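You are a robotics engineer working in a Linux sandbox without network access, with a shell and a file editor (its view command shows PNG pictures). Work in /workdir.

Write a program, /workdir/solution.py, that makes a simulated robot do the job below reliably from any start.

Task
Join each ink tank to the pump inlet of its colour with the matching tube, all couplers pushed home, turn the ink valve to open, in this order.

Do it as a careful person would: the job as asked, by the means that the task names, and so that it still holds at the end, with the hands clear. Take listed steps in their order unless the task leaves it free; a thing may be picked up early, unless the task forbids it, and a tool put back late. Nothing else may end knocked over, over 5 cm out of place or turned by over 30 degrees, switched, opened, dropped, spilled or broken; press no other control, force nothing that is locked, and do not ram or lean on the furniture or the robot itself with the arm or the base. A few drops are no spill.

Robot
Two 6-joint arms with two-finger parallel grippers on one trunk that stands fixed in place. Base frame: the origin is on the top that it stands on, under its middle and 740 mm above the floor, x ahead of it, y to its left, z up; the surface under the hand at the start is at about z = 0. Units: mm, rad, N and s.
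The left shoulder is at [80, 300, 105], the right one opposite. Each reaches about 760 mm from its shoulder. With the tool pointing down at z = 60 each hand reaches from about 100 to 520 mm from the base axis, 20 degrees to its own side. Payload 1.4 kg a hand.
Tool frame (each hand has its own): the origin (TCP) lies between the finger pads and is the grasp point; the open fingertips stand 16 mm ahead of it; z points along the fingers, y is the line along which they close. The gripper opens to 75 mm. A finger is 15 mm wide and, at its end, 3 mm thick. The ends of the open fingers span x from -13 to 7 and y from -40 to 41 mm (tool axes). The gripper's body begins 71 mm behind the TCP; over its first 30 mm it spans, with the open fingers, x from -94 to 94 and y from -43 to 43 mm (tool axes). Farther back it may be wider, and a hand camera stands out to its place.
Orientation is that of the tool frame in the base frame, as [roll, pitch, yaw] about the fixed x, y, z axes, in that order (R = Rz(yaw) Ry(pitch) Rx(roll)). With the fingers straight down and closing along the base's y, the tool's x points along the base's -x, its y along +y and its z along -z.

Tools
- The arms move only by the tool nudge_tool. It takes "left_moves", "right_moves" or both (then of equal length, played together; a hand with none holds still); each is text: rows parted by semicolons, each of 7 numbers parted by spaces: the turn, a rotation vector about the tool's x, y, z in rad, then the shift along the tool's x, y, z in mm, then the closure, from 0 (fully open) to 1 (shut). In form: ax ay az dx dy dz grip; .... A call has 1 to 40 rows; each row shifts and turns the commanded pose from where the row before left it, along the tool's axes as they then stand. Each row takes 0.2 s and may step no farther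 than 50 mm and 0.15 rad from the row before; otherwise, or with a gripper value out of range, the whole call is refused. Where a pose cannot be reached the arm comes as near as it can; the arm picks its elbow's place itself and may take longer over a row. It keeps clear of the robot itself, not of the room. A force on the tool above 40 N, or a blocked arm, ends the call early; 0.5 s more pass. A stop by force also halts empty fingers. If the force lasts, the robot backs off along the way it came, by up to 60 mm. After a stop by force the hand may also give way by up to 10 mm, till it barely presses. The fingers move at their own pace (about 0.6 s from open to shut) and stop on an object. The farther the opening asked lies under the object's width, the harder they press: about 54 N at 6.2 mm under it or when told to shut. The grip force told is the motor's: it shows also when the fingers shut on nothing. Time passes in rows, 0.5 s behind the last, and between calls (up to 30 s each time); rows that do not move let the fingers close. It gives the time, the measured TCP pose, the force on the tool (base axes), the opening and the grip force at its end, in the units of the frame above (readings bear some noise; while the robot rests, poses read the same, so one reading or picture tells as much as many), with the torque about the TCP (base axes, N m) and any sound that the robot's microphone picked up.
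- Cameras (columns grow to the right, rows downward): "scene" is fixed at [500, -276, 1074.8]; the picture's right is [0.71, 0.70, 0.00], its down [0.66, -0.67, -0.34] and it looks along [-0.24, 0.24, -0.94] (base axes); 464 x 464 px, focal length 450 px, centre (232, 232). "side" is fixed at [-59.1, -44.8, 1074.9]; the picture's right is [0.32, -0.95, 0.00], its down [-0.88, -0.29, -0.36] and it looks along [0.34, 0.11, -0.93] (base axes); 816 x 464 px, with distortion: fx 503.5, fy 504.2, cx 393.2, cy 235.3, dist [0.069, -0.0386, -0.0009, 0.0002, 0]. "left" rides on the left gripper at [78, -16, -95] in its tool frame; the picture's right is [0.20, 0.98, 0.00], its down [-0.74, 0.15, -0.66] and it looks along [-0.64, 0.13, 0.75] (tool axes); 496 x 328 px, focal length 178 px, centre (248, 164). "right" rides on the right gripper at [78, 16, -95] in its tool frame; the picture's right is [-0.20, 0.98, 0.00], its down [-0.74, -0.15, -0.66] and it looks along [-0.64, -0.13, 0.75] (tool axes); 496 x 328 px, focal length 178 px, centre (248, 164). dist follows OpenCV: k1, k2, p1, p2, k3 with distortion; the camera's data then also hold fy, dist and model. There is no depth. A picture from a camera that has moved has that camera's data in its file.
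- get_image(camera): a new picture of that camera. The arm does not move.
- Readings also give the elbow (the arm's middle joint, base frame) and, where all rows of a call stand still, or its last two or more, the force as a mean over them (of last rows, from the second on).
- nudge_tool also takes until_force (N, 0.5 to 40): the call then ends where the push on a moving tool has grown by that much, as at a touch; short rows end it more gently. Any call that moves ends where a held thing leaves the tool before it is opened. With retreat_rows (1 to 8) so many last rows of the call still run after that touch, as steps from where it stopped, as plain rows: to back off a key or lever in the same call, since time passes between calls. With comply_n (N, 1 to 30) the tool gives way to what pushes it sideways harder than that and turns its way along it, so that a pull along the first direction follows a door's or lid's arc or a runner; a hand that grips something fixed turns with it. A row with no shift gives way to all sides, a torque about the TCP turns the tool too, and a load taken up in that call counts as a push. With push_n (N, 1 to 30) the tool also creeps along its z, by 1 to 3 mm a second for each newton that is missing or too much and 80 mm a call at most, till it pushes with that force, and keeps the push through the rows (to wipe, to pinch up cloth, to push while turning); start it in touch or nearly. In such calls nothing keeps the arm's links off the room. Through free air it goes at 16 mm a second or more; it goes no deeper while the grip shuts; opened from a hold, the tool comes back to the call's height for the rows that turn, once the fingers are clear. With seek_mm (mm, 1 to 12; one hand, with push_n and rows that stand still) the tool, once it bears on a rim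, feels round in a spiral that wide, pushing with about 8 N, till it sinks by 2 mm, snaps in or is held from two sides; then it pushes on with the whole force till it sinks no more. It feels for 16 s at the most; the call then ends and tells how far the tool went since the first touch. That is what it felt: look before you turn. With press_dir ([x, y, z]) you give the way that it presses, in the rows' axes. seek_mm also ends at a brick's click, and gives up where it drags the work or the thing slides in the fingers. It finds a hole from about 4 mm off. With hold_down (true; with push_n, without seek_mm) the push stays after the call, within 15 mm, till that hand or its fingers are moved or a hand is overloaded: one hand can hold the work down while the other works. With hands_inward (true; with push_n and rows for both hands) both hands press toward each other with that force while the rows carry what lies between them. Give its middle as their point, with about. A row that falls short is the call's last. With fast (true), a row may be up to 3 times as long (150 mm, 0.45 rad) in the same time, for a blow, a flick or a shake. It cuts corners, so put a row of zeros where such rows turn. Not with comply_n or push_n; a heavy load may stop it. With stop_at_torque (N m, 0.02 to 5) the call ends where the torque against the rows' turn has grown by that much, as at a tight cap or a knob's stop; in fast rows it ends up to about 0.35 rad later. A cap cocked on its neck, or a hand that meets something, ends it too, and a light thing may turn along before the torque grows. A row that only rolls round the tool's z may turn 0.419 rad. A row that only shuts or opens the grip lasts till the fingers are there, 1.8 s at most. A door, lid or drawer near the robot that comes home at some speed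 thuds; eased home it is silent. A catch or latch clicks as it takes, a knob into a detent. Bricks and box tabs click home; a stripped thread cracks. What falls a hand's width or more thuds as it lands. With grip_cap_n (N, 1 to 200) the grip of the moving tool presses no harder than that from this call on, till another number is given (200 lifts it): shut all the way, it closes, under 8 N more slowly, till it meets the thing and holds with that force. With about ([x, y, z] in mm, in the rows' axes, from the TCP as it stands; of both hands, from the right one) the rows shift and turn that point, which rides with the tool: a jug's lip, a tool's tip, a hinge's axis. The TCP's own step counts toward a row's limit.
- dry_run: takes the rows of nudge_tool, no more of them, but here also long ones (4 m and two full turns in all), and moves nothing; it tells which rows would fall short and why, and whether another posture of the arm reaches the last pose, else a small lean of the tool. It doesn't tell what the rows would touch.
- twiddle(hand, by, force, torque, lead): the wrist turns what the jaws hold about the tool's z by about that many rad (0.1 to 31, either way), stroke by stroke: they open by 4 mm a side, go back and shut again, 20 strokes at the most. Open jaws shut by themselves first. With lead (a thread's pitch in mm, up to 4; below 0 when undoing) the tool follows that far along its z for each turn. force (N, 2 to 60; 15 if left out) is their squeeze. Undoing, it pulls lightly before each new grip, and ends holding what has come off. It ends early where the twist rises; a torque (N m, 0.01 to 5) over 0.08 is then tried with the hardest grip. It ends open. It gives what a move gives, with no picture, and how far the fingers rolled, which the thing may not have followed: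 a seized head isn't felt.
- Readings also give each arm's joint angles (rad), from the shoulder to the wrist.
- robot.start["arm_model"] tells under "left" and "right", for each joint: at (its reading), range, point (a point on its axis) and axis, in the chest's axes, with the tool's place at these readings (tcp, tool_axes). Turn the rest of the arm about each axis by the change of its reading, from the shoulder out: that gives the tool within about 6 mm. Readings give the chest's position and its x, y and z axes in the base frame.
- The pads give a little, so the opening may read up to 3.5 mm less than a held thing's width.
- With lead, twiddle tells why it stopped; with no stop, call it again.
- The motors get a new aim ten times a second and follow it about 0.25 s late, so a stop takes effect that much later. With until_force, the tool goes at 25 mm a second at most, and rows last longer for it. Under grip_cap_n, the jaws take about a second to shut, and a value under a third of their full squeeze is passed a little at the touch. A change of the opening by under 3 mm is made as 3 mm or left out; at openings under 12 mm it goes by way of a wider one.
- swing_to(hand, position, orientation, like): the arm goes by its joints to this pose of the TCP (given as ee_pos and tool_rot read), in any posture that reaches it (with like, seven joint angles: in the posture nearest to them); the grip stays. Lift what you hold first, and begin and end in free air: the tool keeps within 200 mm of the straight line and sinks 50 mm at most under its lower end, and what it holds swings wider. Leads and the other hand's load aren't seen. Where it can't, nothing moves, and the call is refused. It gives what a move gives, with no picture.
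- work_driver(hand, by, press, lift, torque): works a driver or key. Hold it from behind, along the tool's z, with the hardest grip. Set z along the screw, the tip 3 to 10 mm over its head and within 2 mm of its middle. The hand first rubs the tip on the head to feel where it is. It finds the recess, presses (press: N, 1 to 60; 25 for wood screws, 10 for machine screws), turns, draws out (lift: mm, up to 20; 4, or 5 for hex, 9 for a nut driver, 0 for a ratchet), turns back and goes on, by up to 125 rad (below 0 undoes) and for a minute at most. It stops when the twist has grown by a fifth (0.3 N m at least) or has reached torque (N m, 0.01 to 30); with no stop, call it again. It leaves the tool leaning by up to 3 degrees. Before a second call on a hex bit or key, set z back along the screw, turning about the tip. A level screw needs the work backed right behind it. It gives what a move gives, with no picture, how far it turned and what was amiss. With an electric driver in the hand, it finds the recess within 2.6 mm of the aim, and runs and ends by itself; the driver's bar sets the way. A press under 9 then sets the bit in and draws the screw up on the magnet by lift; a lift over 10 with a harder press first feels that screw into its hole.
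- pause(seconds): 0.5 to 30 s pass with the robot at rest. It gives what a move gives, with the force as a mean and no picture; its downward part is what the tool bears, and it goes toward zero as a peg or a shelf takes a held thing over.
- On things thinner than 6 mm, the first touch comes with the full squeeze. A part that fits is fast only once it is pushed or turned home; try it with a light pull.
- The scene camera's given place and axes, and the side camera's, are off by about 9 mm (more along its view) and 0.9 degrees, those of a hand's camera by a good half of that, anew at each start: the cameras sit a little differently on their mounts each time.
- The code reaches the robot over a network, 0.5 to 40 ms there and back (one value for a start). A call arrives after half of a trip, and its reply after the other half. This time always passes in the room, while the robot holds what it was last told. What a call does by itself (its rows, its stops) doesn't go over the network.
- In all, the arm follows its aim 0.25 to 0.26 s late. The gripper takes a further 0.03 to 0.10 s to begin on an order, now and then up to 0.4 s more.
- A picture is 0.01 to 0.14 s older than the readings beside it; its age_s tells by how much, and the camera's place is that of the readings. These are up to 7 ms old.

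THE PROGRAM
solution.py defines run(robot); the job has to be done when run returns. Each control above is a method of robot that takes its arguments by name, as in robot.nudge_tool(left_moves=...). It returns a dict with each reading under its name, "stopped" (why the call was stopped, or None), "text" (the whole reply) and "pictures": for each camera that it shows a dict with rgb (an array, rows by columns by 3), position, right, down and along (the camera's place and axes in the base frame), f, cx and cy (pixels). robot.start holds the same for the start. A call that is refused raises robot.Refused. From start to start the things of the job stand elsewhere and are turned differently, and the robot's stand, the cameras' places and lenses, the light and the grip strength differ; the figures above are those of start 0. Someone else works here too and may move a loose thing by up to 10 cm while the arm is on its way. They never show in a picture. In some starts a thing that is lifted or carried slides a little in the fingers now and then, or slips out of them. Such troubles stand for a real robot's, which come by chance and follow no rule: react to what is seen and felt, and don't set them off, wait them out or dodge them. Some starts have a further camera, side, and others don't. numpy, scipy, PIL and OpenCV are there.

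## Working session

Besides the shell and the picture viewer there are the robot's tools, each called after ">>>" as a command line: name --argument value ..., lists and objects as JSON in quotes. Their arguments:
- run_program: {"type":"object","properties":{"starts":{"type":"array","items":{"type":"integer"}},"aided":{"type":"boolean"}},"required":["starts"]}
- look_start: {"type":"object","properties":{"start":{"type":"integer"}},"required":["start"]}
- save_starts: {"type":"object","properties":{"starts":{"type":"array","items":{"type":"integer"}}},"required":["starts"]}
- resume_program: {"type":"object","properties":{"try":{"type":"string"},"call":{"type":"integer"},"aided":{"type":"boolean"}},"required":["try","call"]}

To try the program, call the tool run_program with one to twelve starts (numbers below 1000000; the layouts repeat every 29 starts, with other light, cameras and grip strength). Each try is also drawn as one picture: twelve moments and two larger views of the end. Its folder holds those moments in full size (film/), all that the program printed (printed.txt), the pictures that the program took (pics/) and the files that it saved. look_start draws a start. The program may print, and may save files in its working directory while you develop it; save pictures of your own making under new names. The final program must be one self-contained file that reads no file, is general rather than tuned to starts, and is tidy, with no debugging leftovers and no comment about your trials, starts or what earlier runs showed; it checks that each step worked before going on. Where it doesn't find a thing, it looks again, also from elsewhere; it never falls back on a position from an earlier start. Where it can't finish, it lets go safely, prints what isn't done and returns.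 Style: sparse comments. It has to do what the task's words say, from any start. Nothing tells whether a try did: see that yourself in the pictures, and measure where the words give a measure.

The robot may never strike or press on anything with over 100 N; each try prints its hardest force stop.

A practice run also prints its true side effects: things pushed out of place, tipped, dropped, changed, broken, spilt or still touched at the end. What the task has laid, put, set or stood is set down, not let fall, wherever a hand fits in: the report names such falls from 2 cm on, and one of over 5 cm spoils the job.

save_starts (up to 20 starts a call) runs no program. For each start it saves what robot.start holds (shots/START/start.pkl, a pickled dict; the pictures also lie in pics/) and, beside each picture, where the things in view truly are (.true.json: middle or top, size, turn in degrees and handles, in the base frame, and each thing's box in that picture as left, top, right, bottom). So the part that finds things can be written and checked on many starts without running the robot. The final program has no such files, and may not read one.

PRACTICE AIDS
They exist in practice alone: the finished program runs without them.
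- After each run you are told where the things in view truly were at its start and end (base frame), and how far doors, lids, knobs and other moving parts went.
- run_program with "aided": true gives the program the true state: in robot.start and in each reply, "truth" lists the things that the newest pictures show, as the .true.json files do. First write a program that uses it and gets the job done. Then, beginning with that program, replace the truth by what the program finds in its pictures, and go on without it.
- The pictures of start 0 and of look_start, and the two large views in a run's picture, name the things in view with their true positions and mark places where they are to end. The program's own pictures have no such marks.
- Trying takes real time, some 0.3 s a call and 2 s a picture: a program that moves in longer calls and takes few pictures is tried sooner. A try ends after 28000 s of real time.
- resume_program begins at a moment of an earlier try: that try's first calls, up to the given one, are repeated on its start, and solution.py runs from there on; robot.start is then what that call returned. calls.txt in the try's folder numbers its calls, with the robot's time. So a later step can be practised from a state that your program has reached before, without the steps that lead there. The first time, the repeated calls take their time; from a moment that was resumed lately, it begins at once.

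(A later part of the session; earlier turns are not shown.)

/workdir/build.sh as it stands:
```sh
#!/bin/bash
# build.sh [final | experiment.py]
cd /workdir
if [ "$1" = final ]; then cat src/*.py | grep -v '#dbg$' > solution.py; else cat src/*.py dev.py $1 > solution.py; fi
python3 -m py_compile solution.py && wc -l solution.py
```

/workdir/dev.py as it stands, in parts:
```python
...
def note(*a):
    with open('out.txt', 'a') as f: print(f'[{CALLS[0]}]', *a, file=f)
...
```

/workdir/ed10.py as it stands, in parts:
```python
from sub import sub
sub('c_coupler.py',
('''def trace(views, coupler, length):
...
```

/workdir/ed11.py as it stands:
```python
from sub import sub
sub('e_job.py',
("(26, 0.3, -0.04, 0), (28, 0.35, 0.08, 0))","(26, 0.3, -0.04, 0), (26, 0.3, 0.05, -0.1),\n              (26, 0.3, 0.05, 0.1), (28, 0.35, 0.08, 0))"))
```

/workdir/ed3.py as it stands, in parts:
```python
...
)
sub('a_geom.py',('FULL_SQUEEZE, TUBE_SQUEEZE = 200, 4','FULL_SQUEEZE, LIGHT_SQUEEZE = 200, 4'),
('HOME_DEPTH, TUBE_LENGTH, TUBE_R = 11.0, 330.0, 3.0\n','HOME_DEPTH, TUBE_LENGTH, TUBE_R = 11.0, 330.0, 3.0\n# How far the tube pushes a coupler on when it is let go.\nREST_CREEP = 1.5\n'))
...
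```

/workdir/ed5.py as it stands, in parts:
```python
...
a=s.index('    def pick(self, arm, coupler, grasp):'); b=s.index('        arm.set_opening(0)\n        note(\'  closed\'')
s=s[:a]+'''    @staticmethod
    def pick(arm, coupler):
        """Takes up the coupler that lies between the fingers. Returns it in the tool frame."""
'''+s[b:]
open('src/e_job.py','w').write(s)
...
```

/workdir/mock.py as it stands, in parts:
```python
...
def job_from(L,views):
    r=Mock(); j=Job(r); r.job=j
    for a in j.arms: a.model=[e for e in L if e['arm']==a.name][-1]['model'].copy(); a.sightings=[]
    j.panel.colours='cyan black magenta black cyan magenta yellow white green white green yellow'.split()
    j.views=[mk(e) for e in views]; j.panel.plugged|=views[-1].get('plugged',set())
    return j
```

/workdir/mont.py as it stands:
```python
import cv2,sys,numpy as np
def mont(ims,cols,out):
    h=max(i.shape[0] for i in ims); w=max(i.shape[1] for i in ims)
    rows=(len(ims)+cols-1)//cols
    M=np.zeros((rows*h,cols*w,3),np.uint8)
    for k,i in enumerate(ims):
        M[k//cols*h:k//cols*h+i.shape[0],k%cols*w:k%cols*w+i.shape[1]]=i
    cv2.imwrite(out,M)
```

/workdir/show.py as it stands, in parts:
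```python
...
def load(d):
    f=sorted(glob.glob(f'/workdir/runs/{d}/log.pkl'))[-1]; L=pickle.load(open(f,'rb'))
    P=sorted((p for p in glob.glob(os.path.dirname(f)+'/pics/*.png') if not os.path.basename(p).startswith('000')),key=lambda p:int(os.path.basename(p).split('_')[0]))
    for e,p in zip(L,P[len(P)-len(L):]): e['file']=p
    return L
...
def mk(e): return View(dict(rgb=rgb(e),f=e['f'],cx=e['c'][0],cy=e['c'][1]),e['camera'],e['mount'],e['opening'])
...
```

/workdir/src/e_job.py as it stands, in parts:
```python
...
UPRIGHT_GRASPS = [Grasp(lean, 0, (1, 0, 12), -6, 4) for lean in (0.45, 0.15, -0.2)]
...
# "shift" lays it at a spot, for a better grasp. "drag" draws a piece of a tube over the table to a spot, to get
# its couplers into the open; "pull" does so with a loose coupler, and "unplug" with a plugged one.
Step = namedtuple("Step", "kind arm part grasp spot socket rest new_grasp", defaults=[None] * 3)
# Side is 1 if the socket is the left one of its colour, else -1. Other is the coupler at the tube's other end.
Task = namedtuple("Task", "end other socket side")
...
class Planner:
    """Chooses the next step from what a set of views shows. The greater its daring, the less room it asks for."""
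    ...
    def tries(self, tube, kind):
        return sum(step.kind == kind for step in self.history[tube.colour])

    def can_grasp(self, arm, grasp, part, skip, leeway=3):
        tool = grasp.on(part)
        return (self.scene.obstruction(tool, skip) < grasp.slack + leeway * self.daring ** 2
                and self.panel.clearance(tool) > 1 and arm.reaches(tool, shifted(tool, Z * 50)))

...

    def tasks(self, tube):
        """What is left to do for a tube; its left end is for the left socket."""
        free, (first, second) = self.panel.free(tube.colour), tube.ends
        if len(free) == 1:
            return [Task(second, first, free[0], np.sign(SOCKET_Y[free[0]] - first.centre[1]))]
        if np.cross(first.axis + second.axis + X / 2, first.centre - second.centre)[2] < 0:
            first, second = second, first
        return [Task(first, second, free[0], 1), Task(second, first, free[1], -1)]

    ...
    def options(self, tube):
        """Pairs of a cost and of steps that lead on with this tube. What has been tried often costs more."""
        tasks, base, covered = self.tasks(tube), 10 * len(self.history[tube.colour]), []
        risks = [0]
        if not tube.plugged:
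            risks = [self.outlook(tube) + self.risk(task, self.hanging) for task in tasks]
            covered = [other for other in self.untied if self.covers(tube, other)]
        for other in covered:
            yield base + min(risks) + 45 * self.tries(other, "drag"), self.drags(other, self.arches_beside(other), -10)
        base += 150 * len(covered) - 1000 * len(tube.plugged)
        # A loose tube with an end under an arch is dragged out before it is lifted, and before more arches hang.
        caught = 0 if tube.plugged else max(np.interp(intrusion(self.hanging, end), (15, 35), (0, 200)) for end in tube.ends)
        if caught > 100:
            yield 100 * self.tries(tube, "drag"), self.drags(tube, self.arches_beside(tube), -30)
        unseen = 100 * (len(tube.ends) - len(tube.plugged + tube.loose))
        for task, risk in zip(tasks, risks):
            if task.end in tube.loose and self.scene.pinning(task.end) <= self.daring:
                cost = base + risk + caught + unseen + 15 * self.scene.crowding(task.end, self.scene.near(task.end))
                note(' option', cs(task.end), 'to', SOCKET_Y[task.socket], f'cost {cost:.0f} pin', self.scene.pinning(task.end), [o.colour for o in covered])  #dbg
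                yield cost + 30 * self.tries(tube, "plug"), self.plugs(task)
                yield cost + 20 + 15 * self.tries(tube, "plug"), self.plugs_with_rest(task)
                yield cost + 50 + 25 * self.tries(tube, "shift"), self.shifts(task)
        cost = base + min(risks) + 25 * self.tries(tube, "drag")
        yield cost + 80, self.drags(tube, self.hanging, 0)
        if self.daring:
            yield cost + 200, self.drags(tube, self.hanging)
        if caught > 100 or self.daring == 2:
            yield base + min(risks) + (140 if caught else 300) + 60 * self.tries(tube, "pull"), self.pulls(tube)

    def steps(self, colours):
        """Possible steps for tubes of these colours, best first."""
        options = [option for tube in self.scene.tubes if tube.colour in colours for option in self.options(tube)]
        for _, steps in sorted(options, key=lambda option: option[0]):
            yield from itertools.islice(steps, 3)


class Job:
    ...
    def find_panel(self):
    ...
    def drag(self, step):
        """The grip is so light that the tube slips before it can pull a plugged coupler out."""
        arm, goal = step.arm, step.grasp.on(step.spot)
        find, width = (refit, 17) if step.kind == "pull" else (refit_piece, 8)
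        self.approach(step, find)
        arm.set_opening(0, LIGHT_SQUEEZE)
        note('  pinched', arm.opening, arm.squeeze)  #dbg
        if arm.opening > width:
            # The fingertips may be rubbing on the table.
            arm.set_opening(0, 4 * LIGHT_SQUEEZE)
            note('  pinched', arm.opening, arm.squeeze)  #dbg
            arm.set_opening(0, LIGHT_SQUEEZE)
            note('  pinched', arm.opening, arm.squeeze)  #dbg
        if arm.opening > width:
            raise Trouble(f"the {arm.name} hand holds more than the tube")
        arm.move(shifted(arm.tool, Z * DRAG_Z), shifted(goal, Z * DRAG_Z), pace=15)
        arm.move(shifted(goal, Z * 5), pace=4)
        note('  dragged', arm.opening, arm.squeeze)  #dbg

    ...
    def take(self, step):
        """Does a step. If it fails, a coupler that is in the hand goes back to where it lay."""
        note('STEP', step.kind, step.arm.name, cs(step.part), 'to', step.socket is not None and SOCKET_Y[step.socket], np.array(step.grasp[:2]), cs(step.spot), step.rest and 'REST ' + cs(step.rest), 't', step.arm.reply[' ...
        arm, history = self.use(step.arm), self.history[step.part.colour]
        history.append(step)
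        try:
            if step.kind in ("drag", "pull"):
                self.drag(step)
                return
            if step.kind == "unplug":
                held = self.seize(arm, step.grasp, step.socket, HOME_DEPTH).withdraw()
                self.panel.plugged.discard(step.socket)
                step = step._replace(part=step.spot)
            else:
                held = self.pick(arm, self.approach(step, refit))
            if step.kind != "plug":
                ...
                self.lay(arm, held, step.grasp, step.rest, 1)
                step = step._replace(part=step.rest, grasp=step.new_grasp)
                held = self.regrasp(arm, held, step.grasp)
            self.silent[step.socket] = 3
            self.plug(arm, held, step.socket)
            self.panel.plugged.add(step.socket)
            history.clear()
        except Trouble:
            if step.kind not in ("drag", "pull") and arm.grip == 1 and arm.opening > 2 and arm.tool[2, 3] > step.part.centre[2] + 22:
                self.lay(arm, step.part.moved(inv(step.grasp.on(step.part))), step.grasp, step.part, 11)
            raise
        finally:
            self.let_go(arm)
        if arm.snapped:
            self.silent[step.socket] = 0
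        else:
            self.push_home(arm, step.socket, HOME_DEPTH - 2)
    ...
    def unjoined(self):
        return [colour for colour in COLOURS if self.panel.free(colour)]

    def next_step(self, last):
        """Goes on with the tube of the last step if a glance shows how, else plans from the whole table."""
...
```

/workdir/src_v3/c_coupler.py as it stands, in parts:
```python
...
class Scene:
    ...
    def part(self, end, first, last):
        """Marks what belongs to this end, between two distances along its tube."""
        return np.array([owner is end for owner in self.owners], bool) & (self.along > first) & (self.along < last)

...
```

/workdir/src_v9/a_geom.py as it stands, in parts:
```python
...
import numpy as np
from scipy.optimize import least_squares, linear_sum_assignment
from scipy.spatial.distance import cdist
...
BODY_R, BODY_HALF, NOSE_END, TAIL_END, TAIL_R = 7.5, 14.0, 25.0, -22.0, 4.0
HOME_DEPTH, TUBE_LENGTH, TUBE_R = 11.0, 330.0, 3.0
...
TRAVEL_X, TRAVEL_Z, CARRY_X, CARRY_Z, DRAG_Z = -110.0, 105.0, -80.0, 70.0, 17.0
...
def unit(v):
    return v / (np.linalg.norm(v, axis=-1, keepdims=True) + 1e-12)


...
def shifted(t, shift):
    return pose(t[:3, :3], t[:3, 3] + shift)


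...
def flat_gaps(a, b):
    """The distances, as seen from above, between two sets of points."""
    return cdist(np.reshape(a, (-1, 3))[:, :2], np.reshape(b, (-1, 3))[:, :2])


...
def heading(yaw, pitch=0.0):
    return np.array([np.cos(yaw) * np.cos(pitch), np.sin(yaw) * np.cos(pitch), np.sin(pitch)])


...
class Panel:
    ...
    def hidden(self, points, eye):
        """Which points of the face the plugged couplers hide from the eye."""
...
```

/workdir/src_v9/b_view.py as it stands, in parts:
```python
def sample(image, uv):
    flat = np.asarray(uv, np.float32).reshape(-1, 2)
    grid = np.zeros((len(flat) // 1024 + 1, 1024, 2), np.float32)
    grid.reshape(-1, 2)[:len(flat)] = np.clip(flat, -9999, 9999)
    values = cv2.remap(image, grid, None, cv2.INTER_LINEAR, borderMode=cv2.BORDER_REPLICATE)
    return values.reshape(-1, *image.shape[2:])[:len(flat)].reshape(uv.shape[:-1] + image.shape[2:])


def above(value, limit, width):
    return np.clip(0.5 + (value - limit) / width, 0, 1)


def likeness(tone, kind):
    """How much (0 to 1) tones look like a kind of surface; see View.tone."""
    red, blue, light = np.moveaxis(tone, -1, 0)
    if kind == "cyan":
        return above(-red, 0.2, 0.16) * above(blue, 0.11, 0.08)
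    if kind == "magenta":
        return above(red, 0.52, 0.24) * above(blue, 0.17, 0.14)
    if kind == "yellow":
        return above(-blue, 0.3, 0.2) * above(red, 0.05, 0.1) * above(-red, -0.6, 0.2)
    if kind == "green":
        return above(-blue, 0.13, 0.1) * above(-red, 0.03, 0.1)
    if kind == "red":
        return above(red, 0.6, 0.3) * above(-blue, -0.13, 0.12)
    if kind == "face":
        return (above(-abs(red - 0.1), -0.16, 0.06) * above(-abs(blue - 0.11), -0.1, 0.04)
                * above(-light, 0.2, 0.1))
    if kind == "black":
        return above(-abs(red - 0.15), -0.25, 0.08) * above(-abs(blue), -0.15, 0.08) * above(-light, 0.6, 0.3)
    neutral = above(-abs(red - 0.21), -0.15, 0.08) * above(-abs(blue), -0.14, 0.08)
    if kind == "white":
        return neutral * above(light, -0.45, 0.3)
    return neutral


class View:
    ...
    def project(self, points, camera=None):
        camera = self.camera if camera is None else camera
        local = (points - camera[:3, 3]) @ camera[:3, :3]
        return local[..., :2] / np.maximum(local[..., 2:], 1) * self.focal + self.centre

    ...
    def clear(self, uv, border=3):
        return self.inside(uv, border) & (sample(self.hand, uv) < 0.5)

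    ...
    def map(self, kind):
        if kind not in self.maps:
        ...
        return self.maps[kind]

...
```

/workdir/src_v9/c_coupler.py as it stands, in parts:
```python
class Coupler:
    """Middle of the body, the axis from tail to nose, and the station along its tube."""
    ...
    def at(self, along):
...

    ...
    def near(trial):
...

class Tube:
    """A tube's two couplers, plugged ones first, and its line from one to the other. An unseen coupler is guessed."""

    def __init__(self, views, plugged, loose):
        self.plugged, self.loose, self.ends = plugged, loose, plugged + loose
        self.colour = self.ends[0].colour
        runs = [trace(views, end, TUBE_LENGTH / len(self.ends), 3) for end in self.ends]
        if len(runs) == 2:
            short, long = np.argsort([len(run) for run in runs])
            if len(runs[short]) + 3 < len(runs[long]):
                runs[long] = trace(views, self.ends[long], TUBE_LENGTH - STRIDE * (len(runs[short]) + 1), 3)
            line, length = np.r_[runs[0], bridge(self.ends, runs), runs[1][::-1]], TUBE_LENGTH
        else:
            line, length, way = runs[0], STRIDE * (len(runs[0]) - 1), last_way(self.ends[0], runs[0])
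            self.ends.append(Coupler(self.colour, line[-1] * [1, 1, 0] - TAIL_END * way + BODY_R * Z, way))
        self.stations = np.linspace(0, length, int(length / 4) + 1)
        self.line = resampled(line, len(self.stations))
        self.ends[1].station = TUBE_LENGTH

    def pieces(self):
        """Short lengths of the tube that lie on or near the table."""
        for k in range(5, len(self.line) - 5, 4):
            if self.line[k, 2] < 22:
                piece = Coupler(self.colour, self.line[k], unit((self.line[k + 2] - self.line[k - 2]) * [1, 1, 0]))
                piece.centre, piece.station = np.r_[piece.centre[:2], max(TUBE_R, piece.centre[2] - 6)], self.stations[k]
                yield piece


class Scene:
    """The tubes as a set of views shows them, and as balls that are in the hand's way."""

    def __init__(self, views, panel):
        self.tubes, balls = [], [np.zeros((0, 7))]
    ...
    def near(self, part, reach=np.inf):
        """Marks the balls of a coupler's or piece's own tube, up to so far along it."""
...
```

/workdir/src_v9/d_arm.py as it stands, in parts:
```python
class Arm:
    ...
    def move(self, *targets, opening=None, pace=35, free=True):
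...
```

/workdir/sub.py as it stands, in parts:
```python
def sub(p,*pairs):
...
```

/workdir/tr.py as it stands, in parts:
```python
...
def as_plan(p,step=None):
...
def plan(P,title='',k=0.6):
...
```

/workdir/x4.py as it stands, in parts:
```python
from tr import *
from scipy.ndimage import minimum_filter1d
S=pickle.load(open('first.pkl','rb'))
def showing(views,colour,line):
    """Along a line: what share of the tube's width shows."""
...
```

```bash
cd /workdir; cp -r src src_v9b; cat > ed.py <<'E'
from sub import sub
sub('a_geom.py',("from scipy.optimize import","from scipy.ndimage import minimum_filter1d\nfrom scipy.optimize import"))
sub('b_view.py',('''    neutral = above(-abs(red - 0.21)''','''    if kind == "dark":
        return above(-light - np.maximum(np.maximum(red, blue), 0), 0.5, 0.3)
    neutral = above(-abs(red - 0.21)'''))
sub('c_coupler.py',('''class Tube:
''','''def showing(views, colour, line):
    """For each point of a line on the table: what share of the tube's width shows there."""
    aside = unit(np.cross(np.gradient(line, axis=0), Z))
    points = (line * [1, 1, 0] + 2 * TUBE_R * Z)[:, None] + aside[:, None] * np.arange(-7, 8)[:, None]
    shares, weights = np.full((2, len(line)), 0.1)
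    for view in views:
        uv, sight = view.project(points), view.camera[:3, 3] - line
        weight = np.clip(2 - np.linalg.norm(sight, axis=-1) / 200, 0, 1) * unit(sight)[:, 2] ** 2
        weight *= minimum_filter1d(view.clear(uv).all(1), 5)
        if np.count_nonzero(weight) > 8:
            # Colours bleed across a black tube; its darkness does not.
            dark = sample(view.map("dark"), uv)
            width = (dark if colour == "black" else sample(view.map(colour), uv) * (1 - dark)).sum(1)
            share = np.minimum(width / max(np.median(width[weight > 0]), 3), 1)
            shares, weights = shares + weight * minimum_filter1d(share, 3), weights + weight
    return shares / weights


class Tube:
'''),('''        self.ends[1].station = TUBE_LENGTH

''','''        self.ends[1].station = TUBE_LENGTH
        self.hidden = np.zeros(len(self.line), bool)
        if len(loose) == 2:
            self.hidden[3:-3] = showing(views, self.colour, self.line)[3:-3] < 0.3

    def under(self, other):
        """Marks the points of the line at which another loose tube lies on this one."""
        return self.hidden & (flat_gaps(self.line, other.line).min(1) < 6) & (len(other.loose) == 2 and other is not self)

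    def encloses(self, coupler):
        """Whether a coupler lies between the tube's two legs."""
        outline = np.r_[[self.ends[0].at(70)], self.line, [self.ends[1].at(70)]][:, :2].astype(np.float32)
        return cv2.pointPolygonTest(outline, tuple(coupler.centre[:2]), False) > 0

'''))
sub('e_job.py',('''    def tasks(self, tube):
''','''    def uncrossings(self, tube, other):
        """Ways to part two clasped tubes by lifting a leg of the first back over the other."""
        under, over, rated = tube.under(other), other.under(tube), []
        if not (under.any() and over.any()):
            return
        over = flat_gaps(other.line[over], tube.line).argmin(1)
        for end in tube.ends:
            along, skip = abs(tube.stations - end.station), self.scene.near(end, TUBE_LENGTH / 2)
            if not np.median(along[over]) + 10 < along[under].min() < 0.55 * TUBE_LENGTH:
                continue
            pivot = tube.line[under][along[under].argmin()] * [1, 1, 0] + BODY_R * Z
            leg, holds = end.centre - pivot, self.holds(UPRIGHT_GRASPS, end, self.scene.near(end, 30))
            for swing, share in itertools.product(np.arange(-1.2, 1.21, 0.04), (1, 0.9, 0.8)):
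                way = heading(np.arctan2(leg[1], leg[0]) + swing)
                spot = Coupler(end.colour, pivot + share * np.linalg.norm(leg) * way, way)
                if other.encloses(spot) != other.encloses(end) and spot.at(NOSE_END)[0] < -8:
                    room = flat_gaps(spot.at(np.array([-30.0, 0, 20])), self.scene.points[~skip]).min()
                    rated.append((10 * abs(swing) - 20 * share - min(room, 30), end, spot, holds))
        for _, end, spot, holds in sorted(rated, key=lambda entry: entry[0])[:30]:
            for arm, grasp in holds:
                if self.can_grasp(arm, grasp, spot, self.scene.near(end, TUBE_LENGTH / 2)):
                    yield Step("uncross", arm, end, grasp, spot)
                    break

    def tasks(self, tube):
'''),('''        risks = [0]
        if not tube.plugged:
''','''        risks = [0]
        if not tube.plugged:
            for other in self.untied if self.tries(tube, "uncross") < 2 else ():
                yield 0, self.uncrossings(tube, other)
'''),('''        unseen = 100 * (len(tube.ends) - len(tube.plugged + tube.loose))
''','''        unseen = 100 * (len(tube.ends) - len(tube.plugged + tube.loose))
        # Lifting a leg that runs under another tube and ends inside its loop would link the two.
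        buried = 200 * any(tube.under(other).any() and any(map(other.encloses, tube.ends)) for other in self.untied)
'''),("cost = base + risk + caught + unseen + 15","cost = base + risk + caught + unseen + buried + 15"),
('''        find, width = (refit, 17) if step.kind == "pull" else (refit_piece, 8)
''','''        find, width = (refit_piece, 8) if step.kind == "drag" else (refit, 17)
        lift = Z * DRAG_Z * (2 if step.kind == "uncross" else 1)
'''),("arm.move(shifted(arm.tool, Z * DRAG_Z), shifted(goal, Z * DRAG_Z), pace=15)","arm.move(shifted(arm.tool, lift), shifted(goal, lift), pace=15)"),
('''            if step.kind in ("drag", "pull"):
''','''            if step.kind in LIGHT_STEPS:
'''),('''step.kind not in ("drag", "pull") and''','''step.kind not in LIGHT_STEPS and'''),
('''# Side is 1''','''LIGHT_STEPS = ("drag", "pull", "uncross")
# Side is 1'''),
('''"pull" does so with a loose coupler, and "unplug" with a plugged one.
''','''"pull" does so with a loose coupler, and "unplug" with a plugged one.
# "uncross" lifts a coupler back over a tube round which its own is wound.
'''))
E
python3 ed.py; cat > x5.py <<'E'
from tr import *
S=pickle.load(open('first.pkl','rb')); ims=[]
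for d,(E,p) in S.items():
    if len(sys.argv)>1 and d.split('start')[1] not in sys.argv[1:]: continue
    j=job_from(E,E); t=time.process_time(); P=Planner(j.arms,j.panel,j.views,j.history,0); T=P.scene.tubes
    un=[(a.colour,b.colour,a.stations[a.under(b)].round().astype(int)[[0,-1]].tolist(),'BURIED'*any(map(b.encloses,a.ends))) for a in T for b in T if a.under(b).any()]
    st=next(P.steps(j.unjoined()),None)
    print(d[9:],un,'|',st.kind,st.part.colour,'was',p['step'][0],p['step'][2][0],'%.1f'%(time.process_time()-t))
    if st.kind=='uncross': ims.append(plan(as_plan(P,st),d,.8))
mont(ims,2,'v/a.png')
E
python3 x5.py
```

```text
0 [('white', 'cyan', [129, 137], '')] | plug yellow was plug yellow 4.0
1 [('black', 'cyan', [169, 173], ''), ('black', 'white', [205, 213], 'BURIED'), ('yellow', 'green', [181, 189], '')] | drag black was drag black 4.1
2 [('cyan', 'magenta', [157, 165], ''), ('cyan', 'white', [197, 209], ''), ('yellow', 'green', [177, 185], ''), ('white', 'cyan', [241, 254], '')] | uncross cyan was drag black 4.3
4 [] | drag black was drag black 5.1
5 [('cyan', 'magenta', [149, 157], '')] | drag magenta was drag magenta 5.1
6 [] | drag black was drag black 4.7
7 [('white', 'cyan', [185, 193], '')] | drag black was drag black 5.2
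8 [('black', 'yellow', [149, 157], '')] | drag black was drag black 4.6
9 [] | drag black was drag black 4.7
10 [('black', 'white', [48, 56], ''), ('white', 'black', [76, 85], '')] | uncross white was drag black 4.1
11 [('black', 'yellow', [189, 201], ''), ('yellow', 'black', [89, 97], '')] | uncross black was drag black 4.0
12 [] | drag black was drag black 4.6
13 [('green', 'yellow', [44, 245], '')] | drag black was drag black 4.6
14 [('yellow', 'black', [161, 169], ''), ('white', 'cyan', [117, 125], '')] | drag black was drag black 4.4
15 [('cyan', 'white', [133, 141], ''), ('white', 'cyan', [217, 229], '')] | uncross cyan was drag black 3.9
16 [('white', 'cyan', [121, 133], '')] | drag green was drag green 5.1
18 [('black', 'white', [101, 169], ''), ('cyan', 'white', [56, 161], '')] | drag black was drag black 4.7
20 [] | drag black was drag black 4.9
21 [] | drag magenta was drag magenta 4.8
23 [('black', 'yellow', [133, 258], '')] | drag black was drag black 4.6
24 [('yellow', 'green', [185, 193], ''), ('green', 'yellow', [237, 258], '')] | uncross yellow was drag black 3.9
```

View /workdir/v/a.png

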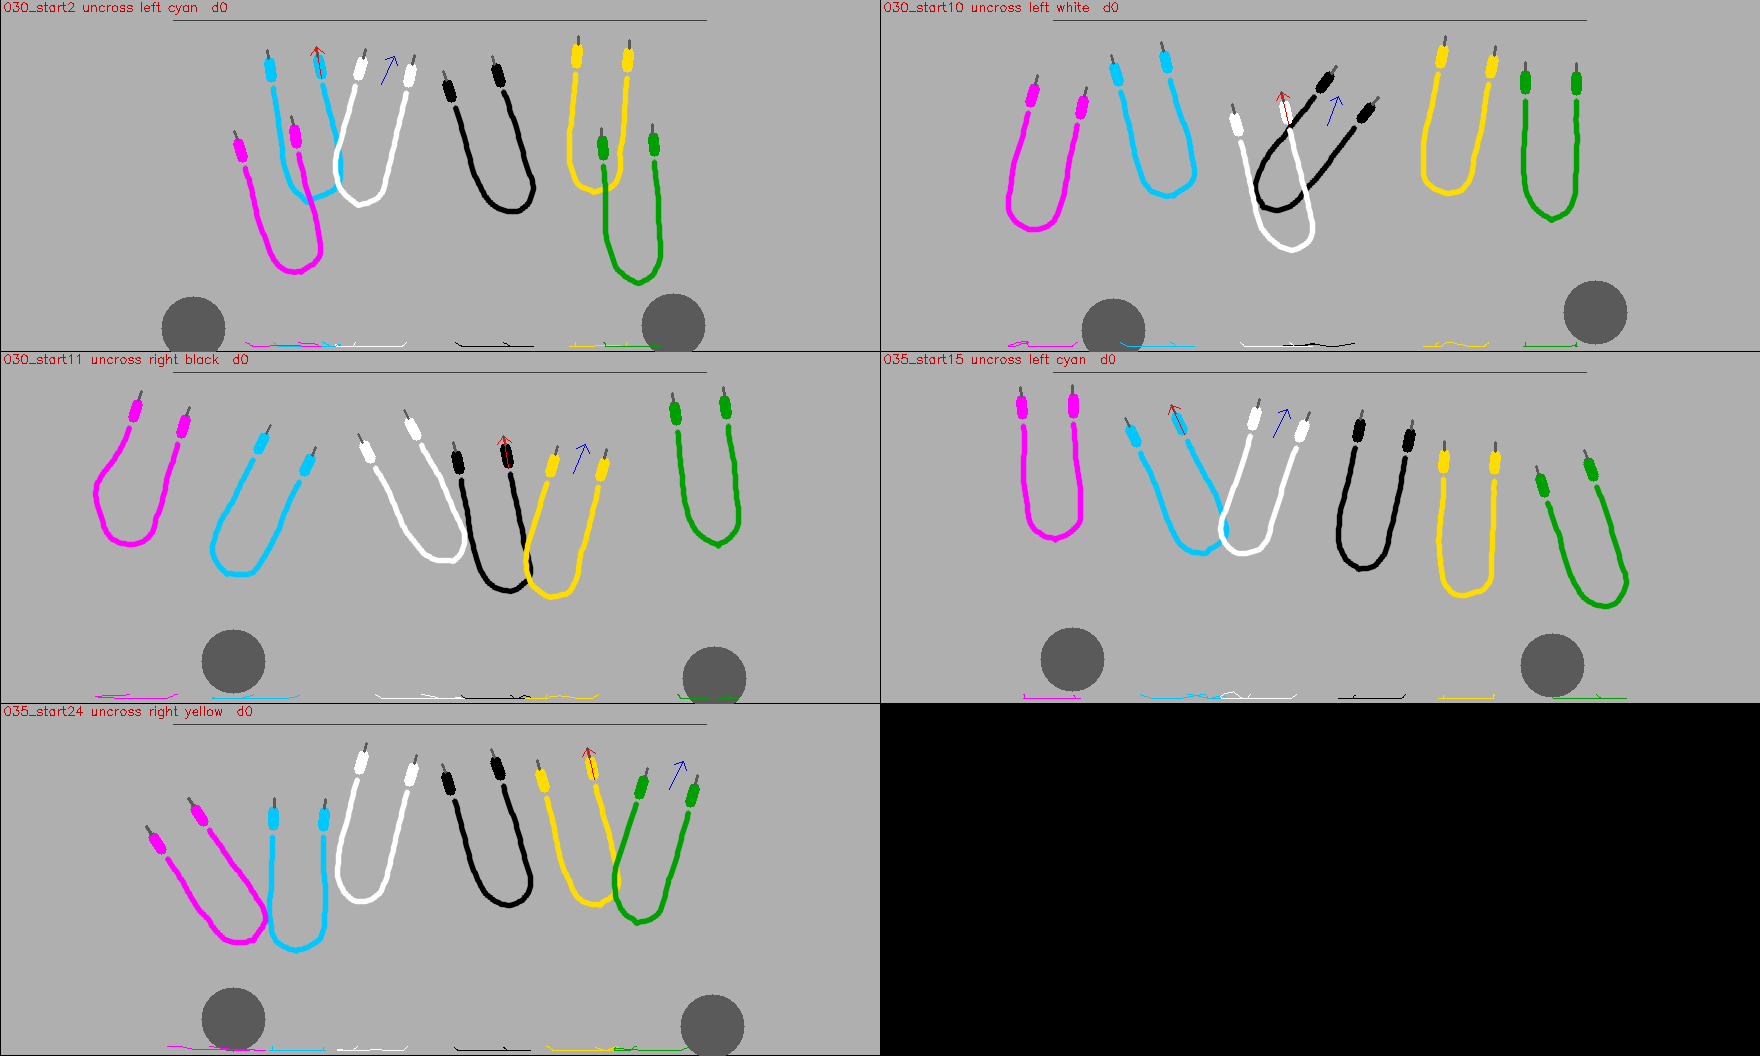

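```bash
cd /workdir; cat > x6.py <<'E'
from tr import *
S=pickle.load(open('first.pkl','rb'))
for d,(E,p) in S.items():
    V=[mk(e) for e in E]; out=[]
    for a,b in itertools.permutations(p['tubes'],2):
        g=flat_gaps(a[1],b[1]).min(1); g[:3]=g[-3:]=99
        if g.min()<6: out.append(f"{a[0][:3]}<{b[0][:3]} {showing(V,a[0],a[1])[g<6].min():.2f}")
    print(d[9:],*out,sep='  ')
E
python3 x6.py; cat e11.py; cat mkres2.py
```

```text
0  bla<cya 0.49  cya<bla 0.86  cya<whi 0.78  whi<cya 0.07
1  bla<cya 0.14  bla<whi 0.11  cya<bla 1.00  cya<mag 1.00  mag<cya 0.98  yel<gre 0.10  whi<bla 0.88  gre<yel 0.69
2  cya<mag 0.07  cya<whi 0.07  mag<cya 0.95  yel<gre 0.08  whi<cya 0.09  gre<yel 0.75
4  bla<yel 0.59  yel<bla 0.46
5  cya<mag 0.08  mag<cya 0.99
6  cya<mag 0.37  cya<whi 0.59  mag<cya 0.90  whi<cya 0.51
7  cya<whi 0.57  whi<cya 0.06
8  bla<yel 0.09  yel<bla 0.98
9  bla<yel 1.00  yel<bla 0.95
10  bla<whi 0.07  whi<bla 0.19
11  bla<yel 0.08  yel<bla 0.06
12  bla<yel 0.90  yel<bla 0.91
13  yel<gre 0.97  gre<yel 0.07
14  bla<yel 0.76  cya<whi 0.74  yel<bla 0.11  whi<cya 0.07
15  cya<whi 0.06  whi<cya 0.07
16  cya<whi 0.59  whi<cya 0.07
18  bla<whi 0.06  cya<whi 0.06  whi<bla 0.87  whi<cya 0.80
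20
21  cya<mag 0.68  mag<cya 0.76
23  bla<yel 0.06  yel<bla 0.96
24  yel<gre 0.08  gre<yel 0.06
def exp(job,arm,N):
    global CAP_REAL
    CAP_REAL=2400
    job.join_tubes()
"""mkres2.py exp.py RUN N [RUN N ...] : solution.py that resumes at any of these picture calls, or runs normally from t=0"""
from show import *
import subprocess,json
ST=pickle.load(open(sorted(glob.glob('shots/*/start.pkl'))[0],'rb'))
start={k:v for k,v in ST.items() if k not in('pictures','truth')}
start['pictures']={n:{k:v for k,v in ST['pictures'][n].items() if k!='rgb'} for n in SIDES}
def plain(o):
    if isinstance(o,dict): return {k:plain(v) for k,v in o.items()}
    if isinstance(o,(list,tuple,set)): return [plain(v) for v in o]
    if isinstance(o,(np.ndarray,np.generic)): return o.tolist()
    return o
ALL=[]
for run,N in zip(sys.argv[2::2],map(int,sys.argv[3::2])):
    L=load(run); S=dict(start=start,arms={},N=N)
    S['t']=[float(l.split()[1]) for l in open(f'runs/{run}/calls.txt') if l.split()[0]==str(N)][0]
    P=[e for e in L if e['n']<=N]
    for n in SIDES:
        E=[e for e in P if e['arm']==n]; e=E[-1]; T=[x for x in E if x['tracked'] and not(x['opening']<20 and x['camera'][0,3]>-160)]
        S['arms'][n]=dict(model=e['model'],local=e['local'],mount=e['mount'],command=e['command'] if e is P[-1] else None,s=[(x['q'],x['camera']) for x in T[:8]+T[8:][-12:]])
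    S['plugged']=P[-1]['plugged']; S['arm']=P[-1]['arm']; ALL.append(S)
code=f'''
import json
STATES=json.loads({json.dumps(plain(ALL))!r})
def experiment(robot):
    global T0
    if robot.start['t']<5: return run_real(robot)
    T0=time.time()
    STATE=min(STATES,key=lambda s:abs(s['t']-robot.start['t']))
    reply=robot.start; robot.start=STATE['start']; job=Job(robot); CALLS[0]=STATE['N']
    job.panel.colours='cyan black magenta black cyan magenta yellow white green white green yellow'.split(); job.panel.plugged|=set(STATE['plugged'])
    job.silent={{s:0 for s in range(12)}}
    for a in job.arms:
        s=STATE['arms'][a.name]; a.model,a.local,a.mount=(np.array(s[k]) for k in('model','local','mount'))
        a.sightings=[(np.array(q),np.array(c),np.diag(1/MODEL_SPREAD/1.3)) for q,c in s['s']]
    reply=robot.pause(seconds=0.5)
    for a in job.arms:
        s=STATE['arms'][a.name]; a.read(reply); a.command=a.q.copy() if s['command'] is None else np.array(s['command']); a.parked=a.name!=STATE['arm']
        a.grip=1.0 if a.opening<16 else 1-a.opening/75
    exp(job,[a for a in job.arms if a.name==STATE['arm']][0],STATE['N'])
'''
open('res.py','w').write(code+open(sys.argv[1]).read()); subprocess.run(['./build.sh','res.py'])
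```

```bash
cd /workdir; python3 - <<'E'
from sub import sub
sub('b_view.py',("above(-light - np.maximum(np.maximum(red, blue), 0), 0.5, 0.3)","above(-light - 0.6 * np.maximum(np.maximum(red, blue), 0), 0.42, 0.3)"))
sub('c_coupler.py',("self.ends[0].at(70)], self.line, [self.ends[1].at(70)","self.ends[0].at(45)], self.line, [self.ends[1].at(45)"))
E
python3 x6.py
```

```text
0  bla<cya 0.83  cya<bla 0.72  cya<whi 0.75  whi<cya 0.07
1  bla<cya 0.61  bla<whi 0.18  cya<bla 0.95  cya<mag 1.00  mag<cya 0.62  yel<gre 0.09  whi<bla 0.86  gre<yel 0.66
2  cya<mag 0.07  cya<whi 0.07  mag<cya 0.93  yel<gre 0.08  whi<cya 0.09  gre<yel 0.73
4  bla<yel 0.82  yel<bla 0.32
5  cya<mag 0.08  mag<cya 0.95
6  cya<mag 0.38  cya<whi 0.57  mag<cya 0.85  whi<cya 0.51
7  cya<whi 0.52  whi<cya 0.06
8  bla<yel 0.15  yel<bla 0.98
9  bla<yel 1.00  yel<bla 0.93
10  bla<whi 0.07  whi<bla 0.17
11  bla<yel 0.19  yel<bla 0.06
12  bla<yel 0.94  yel<bla 0.84
13  yel<gre 0.93  gre<yel 0.07
14  bla<yel 0.86  cya<whi 0.74  yel<bla 0.07  whi<cya 0.07
15  cya<whi 0.06  whi<cya 0.07
16  cya<whi 0.58  whi<cya 0.07
18  bla<whi 0.12  cya<whi 0.06  whi<bla 0.86  whi<cya 0.80
20
21  cya<mag 0.66  mag<cya 0.54
23  bla<yel 0.09  yel<bla 0.91
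24  yel<gre 0.08  gre<yel 0.06
```

```bash
cd /workdir; python3 - <<'E'
from sub import sub
sub('b_view.py',("above(-light - 0.6 * np.maximum(np.maximum(red, blue), 0), 0.42, 0.3)","above(-abs(red - 0.3), -0.35, 0.1) * above(-blue, -0.15, 0.08) * above(-light, 0.5, 0.3)"))
E
python3 x6.py
```

```text
0  bla<cya 0.11  cya<bla 0.97  cya<whi 0.77  whi<cya 0.07
1  bla<cya 0.06  bla<whi 0.12  cya<bla 1.00  cya<mag 1.00  mag<cya 0.97  yel<gre 0.11  whi<bla 0.86  gre<yel 0.70
2  cya<mag 0.07  cya<whi 0.07  mag<cya 0.95  yel<gre 0.08  whi<cya 0.09  gre<yel 0.72
4  bla<yel 0.96  yel<bla 0.24
5  cya<mag 0.08  mag<cya 0.99
6  cya<mag 0.37  cya<whi 0.60  mag<cya 0.90  whi<cya 0.51
7  cya<whi 0.60  whi<cya 0.06
8  bla<yel 0.15  yel<bla 0.95
9  bla<yel 1.00  yel<bla 0.92
10  bla<whi 0.07  whi<bla 0.18
11  bla<yel 0.17  yel<bla 0.06
12  bla<yel 0.97  yel<bla 0.82
13  yel<gre 0.94  gre<yel 0.07
14  bla<yel 0.97  cya<whi 0.74  yel<bla 0.06  whi<cya 0.07
15  cya<whi 0.06  whi<cya 0.07
16  cya<whi 0.59  whi<cya 0.07
18  bla<whi 0.09  cya<whi 0.06  whi<bla 0.86  whi<cya 0.80
20
21  cya<mag 0.69  mag<cya 0.78
23  bla<yel 0.07  yel<bla 0.89
24  yel<gre 0.08  gre<yel 0.08
```

```bash
cd /workdir; cat > e20.py <<'E'
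def experiment(robot):
    job = Job(robot); job.find_panel(); step=None
    for k in range(4):
        step = job.next_step(step)
        if k==3 or step.kind=='plug': break
        try: job.take(step)
        except Trouble as t: note('TROUBLE',t)
E
./build.sh e20.py
```

```text
2190 solution.py
```

>>> run_program --starts '[24,15,11,2]'

```text
start 24: the program ran to its end; ended at 199 s after 145 calls; force stops 0; side effects: none; picture: runs/036_start24/film.png
truly, at the start (base frame, mm): magenta ink tube middle [220.0, 312.0, 3.0]; magenta coupler middle [286.0, 394.0, 8.0], turned -57.0 degrees; magenta coupler middle [321.0, 341.0, 8.0], turned -57.0 degrees; cyan ink tube middle [217.0, 218.0, 3.0]; cyan coupler middle [318.0, 248.0, 8.0], turned -91.0 degrees; cyan coupler middle [317.0, 185.0, 8.0], turned -91.0 degrees; white ink tube middle [282.0, 131.0, 3.0]; white coupler middle [388.0, 138.0, 8.0], turned -104.0 degrees; white coupler middle [373.0, 75.0, 8.0], turned -104.0 degrees; black ink tube middle [275.0, -31.0, 3.0]; black coupler middle [362.0, 29.0, 8.0], turned -73.0 degrees; black coupler middle [381.0, -32.0, 8.0], turned -73.0 degrees; yellow ink tube middle [276.0, -143.0, 4.0]; yellow coupler middle [366.0, -88.0, 7.0], turned -75.0 degrees; yellow coupler middle [381.0, -150.0, 7.0], turned -78.0 degrees; green ink tube middle [255.0, -218.0, 5.0]
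truly, at the end (base frame, mm): magenta ink tube middle [220.0, 312.0, 3.0]; magenta coupler middle [286.0, 394.0, 8.0], turned -57.0 degrees; magenta coupler middle [321.0, 341.0, 8.0], turned -57.0 degrees; cyan ink tube middle [217.0, 218.0, 3.0]; cyan coupler middle [318.0, 248.0, 8.0], turned -91.0 degrees; cyan coupler middle [317.0, 185.0, 8.0], turned -91.0 degrees; white ink tube middle [282.0, 131.0, 3.0]; white coupler middle [388.0, 138.0, 8.0], turned -104.0 degrees; white coupler middle [373.0, 75.0, 8.0], turned -104.0 degrees; black ink tube middle [158.0, 61.0, 3.0]; black coupler middle [265.0, 46.0, 8.0], turned -115.0 degrees; black coupler middle [234.0, -11.0, 8.0], turned -115.0 degrees; yellow ink tube middle [145.0, -182.0, 3.0]; yellow coupler middle [217.0, -111.0, 8.0], turned -73.0 degrees; yellow coupler middle [265.0, -203.0, 8.0], turned -89.0 degrees; green ink tube middle [253.0, -225.0, 4.0]

start 15: the program ran to its end; ended at 159 s after 114 calls; force stops 0; side effects: none; picture: runs/036_start15/film.png
truly, at the start (base frame, mm): magenta ink tube middle [293.0, 326.0, 3.0]; magenta coupler middle [392.0, 363.0, 8.0], turned -87.0 degrees; magenta coupler middle [395.0, 299.0, 8.0], turned -87.0 degrees; cyan ink tube middle [271.0, 154.0, 4.0]; cyan coupler middle [356.0, 224.0, 7.0], turned -66.0 degrees; cyan coupler middle [371.0, 166.0, 7.0], turned -66.0 degrees; white ink tube middle [274.0, 72.0, 5.0]; white coupler middle [378.0, 72.0, 7.0], turned -104.0 degrees; white coupler middle [362.0, 12.0, 7.0], turned -110.0 degrees; black ink tube middle [258.0, -70.0, 3.0]; black coupler middle [364.0, -59.0, 8.0], turned -101.0 degrees; black coupler middle [351.0, -121.0, 8.0], turned -101.0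 degrees; yellow ink tube middle [222.0, -193.0, 3.0]; yellow coupler middle [324.0, -165.0, 8.0], turned -92.0 degrees; yellow coupler middle [322.0, -229.0, 8.0], turned -92.0 degrees; green ink tube middle [208.0, -350.0, 3.0]
truly, at the end (base frame, mm): magenta ink tube middle [293.0, 326.0, 3.0]; magenta coupler middle [392.0, 363.0, 8.0], turned -87.0 degrees; magenta coupler middle [395.0, 299.0, 8.0], turned -87.0 degrees; cyan ink tube middle [272.0, 128.0, 3.0]; cyan coupler middle [356.0, 223.0, 8.0], turned -63.0 degrees; cyan coupler middle [370.0, 41.0, 8.0], turned -115.0 degrees; white ink tube middle [274.0, 71.0, 4.0]; white coupler middle [378.0, 71.0, 8.0], turned -107.0 degrees; white coupler middle [362.0, 11.0, 8.0], turned -108.0 degrees; black ink tube middle [168.0, 21.0, 3.0]; black coupler middle [270.0, -17.0, 8.0], turned -127.0 degrees; black coupler middle [226.0, -66.0, 8.0], turned -127.0 degrees; yellow ink tube middle [222.0, -193.0, 3.0]; yellow coupler middle [324.0, -165.0, 8.0], turned -92.0 degrees; yellow coupler middle [322.0, -229.0, 8.0], turned -92.0 degrees; green ink tube middle [208.0, -350.0, 3.0]

start 11: the program ran to its end; ended at 159 s after 113 calls; force stops 0; side effects: none; picture: runs/036_start11/film.png
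truly, at the start (base frame, mm): magenta ink tube middle [282.0, 422.0, 3.0]; magenta coupler middle [388.0, 422.0, 8.0], turned -108.0 degrees; magenta coupler middle [368.0, 361.0, 8.0], turned -108.0 degrees; cyan ink tube middle [242.0, 278.0, 3.0]; cyan coupler middle [347.0, 263.0, 8.0], turned -116.0 degrees; cyan coupler middle [319.0, 206.0, 8.0], turned -116.0 degrees; white ink tube middle [261.0, 56.0, 3.0]; white coupler middle [336.0, 131.0, 8.0], turned -63.0 degrees; white coupler middle [365.0, 74.0, 8.0], turned -63.0 degrees; black ink tube middle [228.0, -32.0, 4.0]; black coupler middle [323.0, 18.0, 7.0], turned -79.0 degrees; black coupler middle [331.0, -44.0, 7.0], turned -81.0 degrees; yellow ink tube middle [219.0, -107.0, 5.0]; yellow coupler middle [319.0, -101.0, 8.0], turned -106.0 degrees; yellow coupler middle [315.0, -163.0, 7.0], turned -103.0 degrees; green ink tube middle [288.0, -299.0, 3.0]
truly, at the end (base frame, mm): magenta ink tube middle [282.0, 422.0, 3.0]; magenta coupler middle [388.0, 422.0, 8.0], turned -108.0 degrees; magenta coupler middle [368.0, 361.0, 8.0], turned -108.0 degrees; cyan ink tube middle [242.0, 278.0, 3.0]; cyan coupler middle [347.0, 263.0, 8.0], turned -116.0 degrees; cyan coupler middle [319.0, 206.0, 8.0], turned -116.0 degrees; white ink tube middle [255.0, 93.0, 3.0]; white coupler middle [346.0, 136.0, 8.0], turned -87.0 degrees; white coupler middle [364.0, 74.0, 8.0], turned -81.0 degrees; black ink tube middle [167.0, 53.0, 3.0]; black coupler middle [270.0, -1.0, 8.0], turned -124.0 degrees; black coupler middle [210.0, -32.0, 8.0], turned -135.0 degrees; yellow ink tube middle [154.0, 12.0, 4.0]; yellow coupler middle [243.0, -28.0, 8.0], turned -136.0 degrees; yellow coupler middle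 [215.0, -83.0, 8.0], turned -132.0 degrees; green ink tube middle [288.0, -299.0, 3.0]

start 2: the program ran to its end; ended at 159 s after 115 calls; force stops 0; side effects: none; picture: runs/036_start2/film.png
truly, at the start (base frame, mm): magenta ink tube middle [184.0, 181.0, 4.0]; magenta coupler middle [273.0, 240.0, 7.0], turned -74.0 degrees; magenta coupler middle [291.0, 171.0, 8.0], turned -79.0 degrees; cyan ink tube middle [277.0, 154.0, 4.0]; cyan coupler middle [374.0, 203.0, 8.0], turned -81.0 degrees; cyan coupler middle [377.0, 141.0, 8.0], turned -78.0 degrees; white ink tube middle [273.0, 81.0, 4.0]; white coupler middle [375.0, 89.0, 8.0], turned -105.0 degrees; white coupler middle [367.0, 27.0, 7.0], turned -103.0 degrees; black ink tube middle [261.0, -83.0, 3.0]; black coupler middle [348.0, -22.0, 8.0], turned -72.0 degrees; black coupler middle [367.0, -83.0, 8.0], turned -72.0 degrees; yellow ink tube middle [288.0, -206.0, 3.0]; yellow coupler middle [392.0, -182.0, 8.0], turned -95.0 degrees; yellow coupler middle [386.0, -246.0, 8.0], turned -95.0 degrees; green ink tube middle [177.0, -252.0, 3.0]
truly, at the end (base frame, mm): magenta ink tube middle [185.0, 179.0, 4.0]; magenta coupler middle [273.0, 240.0, 8.0], turned -74.0 degrees; magenta coupler middle [292.0, 170.0, 8.0], turned -76.0 degrees; cyan ink tube middle [276.0, 139.0, 3.0]; cyan coupler middle [375.0, 203.0, 8.0], turned -79.0 degrees; cyan coupler middle [370.0, 63.0, 8.0], turned -111.0 degrees; white ink tube middle [273.0, 80.0, 4.0]; white coupler middle [375.0, 89.0, 8.0], turned -105.0 degrees; white coupler middle [367.0, 27.0, 8.0], turned -103.0 degrees; black ink tube middle [156.0, 23.0, 3.0]; black coupler middle [261.0, -4.0, 8.0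], turned -120.0 degrees; black coupler middle [224.0, -55.0, 8.0], turned -121.0 degrees; yellow ink tube middle [288.0, -206.0, 3.0]; yellow coupler middle [392.0, -182.0, 8.0], turned -95.0 degrees; yellow coupler middle [386.0, -246.0, 8.0], turned -95.0 degrees; green ink tube middle [177.0, -252.0, 3.0]
```

```bash
cd /workdir; for s in 24 15 11 2; do python3 tr.py 036_start$s; cp v/a.png v/s$s.png; grep "STEP\|TROUBLE\|pinched" runs/036_start$s/out.txt | cut -c1-150; done; python3 -c "
import cv2,numpy as np
from mont import mont
ims=[]
for s in (24,15,11,2):
    a=cv2.imread(f'v/s{s}.png'); h,w=264,660
    t=[a[r*h:(r+1)*h,c*w:(c+1)*w] for r in range(a.shape[0]//h) for c in range(3)]
    t=[x for x in t if x.any()][1:4]; ims+=t+[t[0]*0]*(3-len(t))
mont(ims,3,'v/a.png')"
```

```text
[47] STEP uncross right yellow [ -55.1 -189.9    7.4] yaw 12 pit -0.3 q 4.57 to False [0.5 0. ] yellow [ -70.1 -292.6    7.5] yaw -28 pit 0.0 q 0.00 N
[53]   pinched 14.7 3.0
[79] STEP drag left black [-225.2  -92.2    3. ] yaw 105 pit 0.0 q 0.00 to False [0.4 3.1] black [-340.    47.8    3. ] yaw 62 pit 0.0 q 0.00 None t 9
[86]   pinched 2.9 19.8
[112] STEP drag right yellow [-140.8 -148.4    3. ] yaw -168 pit 0.0 q 0.00 to False [0.1 3.1] yellow [-300.  -168.4    3. ] yaw -176 pit 0.0 q 0.00 N
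[118]   pinched 3.5 7.7
[48] STEP uncross left cyan [-65.1 174.9   7.5] yaw 24 pit 0.1 q 2.77 to False [0.5 0. ] cyan [-69.7  48.9   7.5] yaw -27 pit 0.0 q 0.00 None t 43.1
[54]   pinched 14.2 6.1
[81] STEP drag left black [-244.7  -48.5    3. ] yaw -108 pit 0.0 q 0.00 to False [0.6 0. ] black [-320.    71.5    3. ] yaw -134 pit 0.0 q 0.00 None 
[88]   pinched 2.6 18.0
[47] STEP uncross right black [-104.9  -83.8    7.4] yaw 10 pit -0.2 q 5.08 to False [0.5 0. ] black [-115.2 -174.1    7.5] yaw -24 pit 0.0 q 0.00 Non
[53]   pinched 14.4 7.6
[80] STEP drag right black [-213.7 -135.6    3. ] yaw -19 pit 0.0 q 0.00 to False [0.1 3.1] black [-300.     4.4    3. ] yaw -49 pit 0.0 q 0.00 None t
[86]   pinched 3.6 6.8
[48] STEP uncross left cyan [-59.3 150.6   7.4] yaw 12 pit -0.0 q 2.48 to False [0.5 0. ] cyan [-68.6  67.7   7.5] yaw -24 pit 0.0 q 0.00 None t 42.7
[55]   pinched 14.0 8.0
[82] STEP drag left black [-238.3  -95.8    3. ] yaw -76 pit -0.0 q 0.00 to False [0.6 0. ] black [-340.    64.2    3. ] yaw -124 pit 0.0 q 0.00 None 
[89]   pinched 3.5 7.2
```

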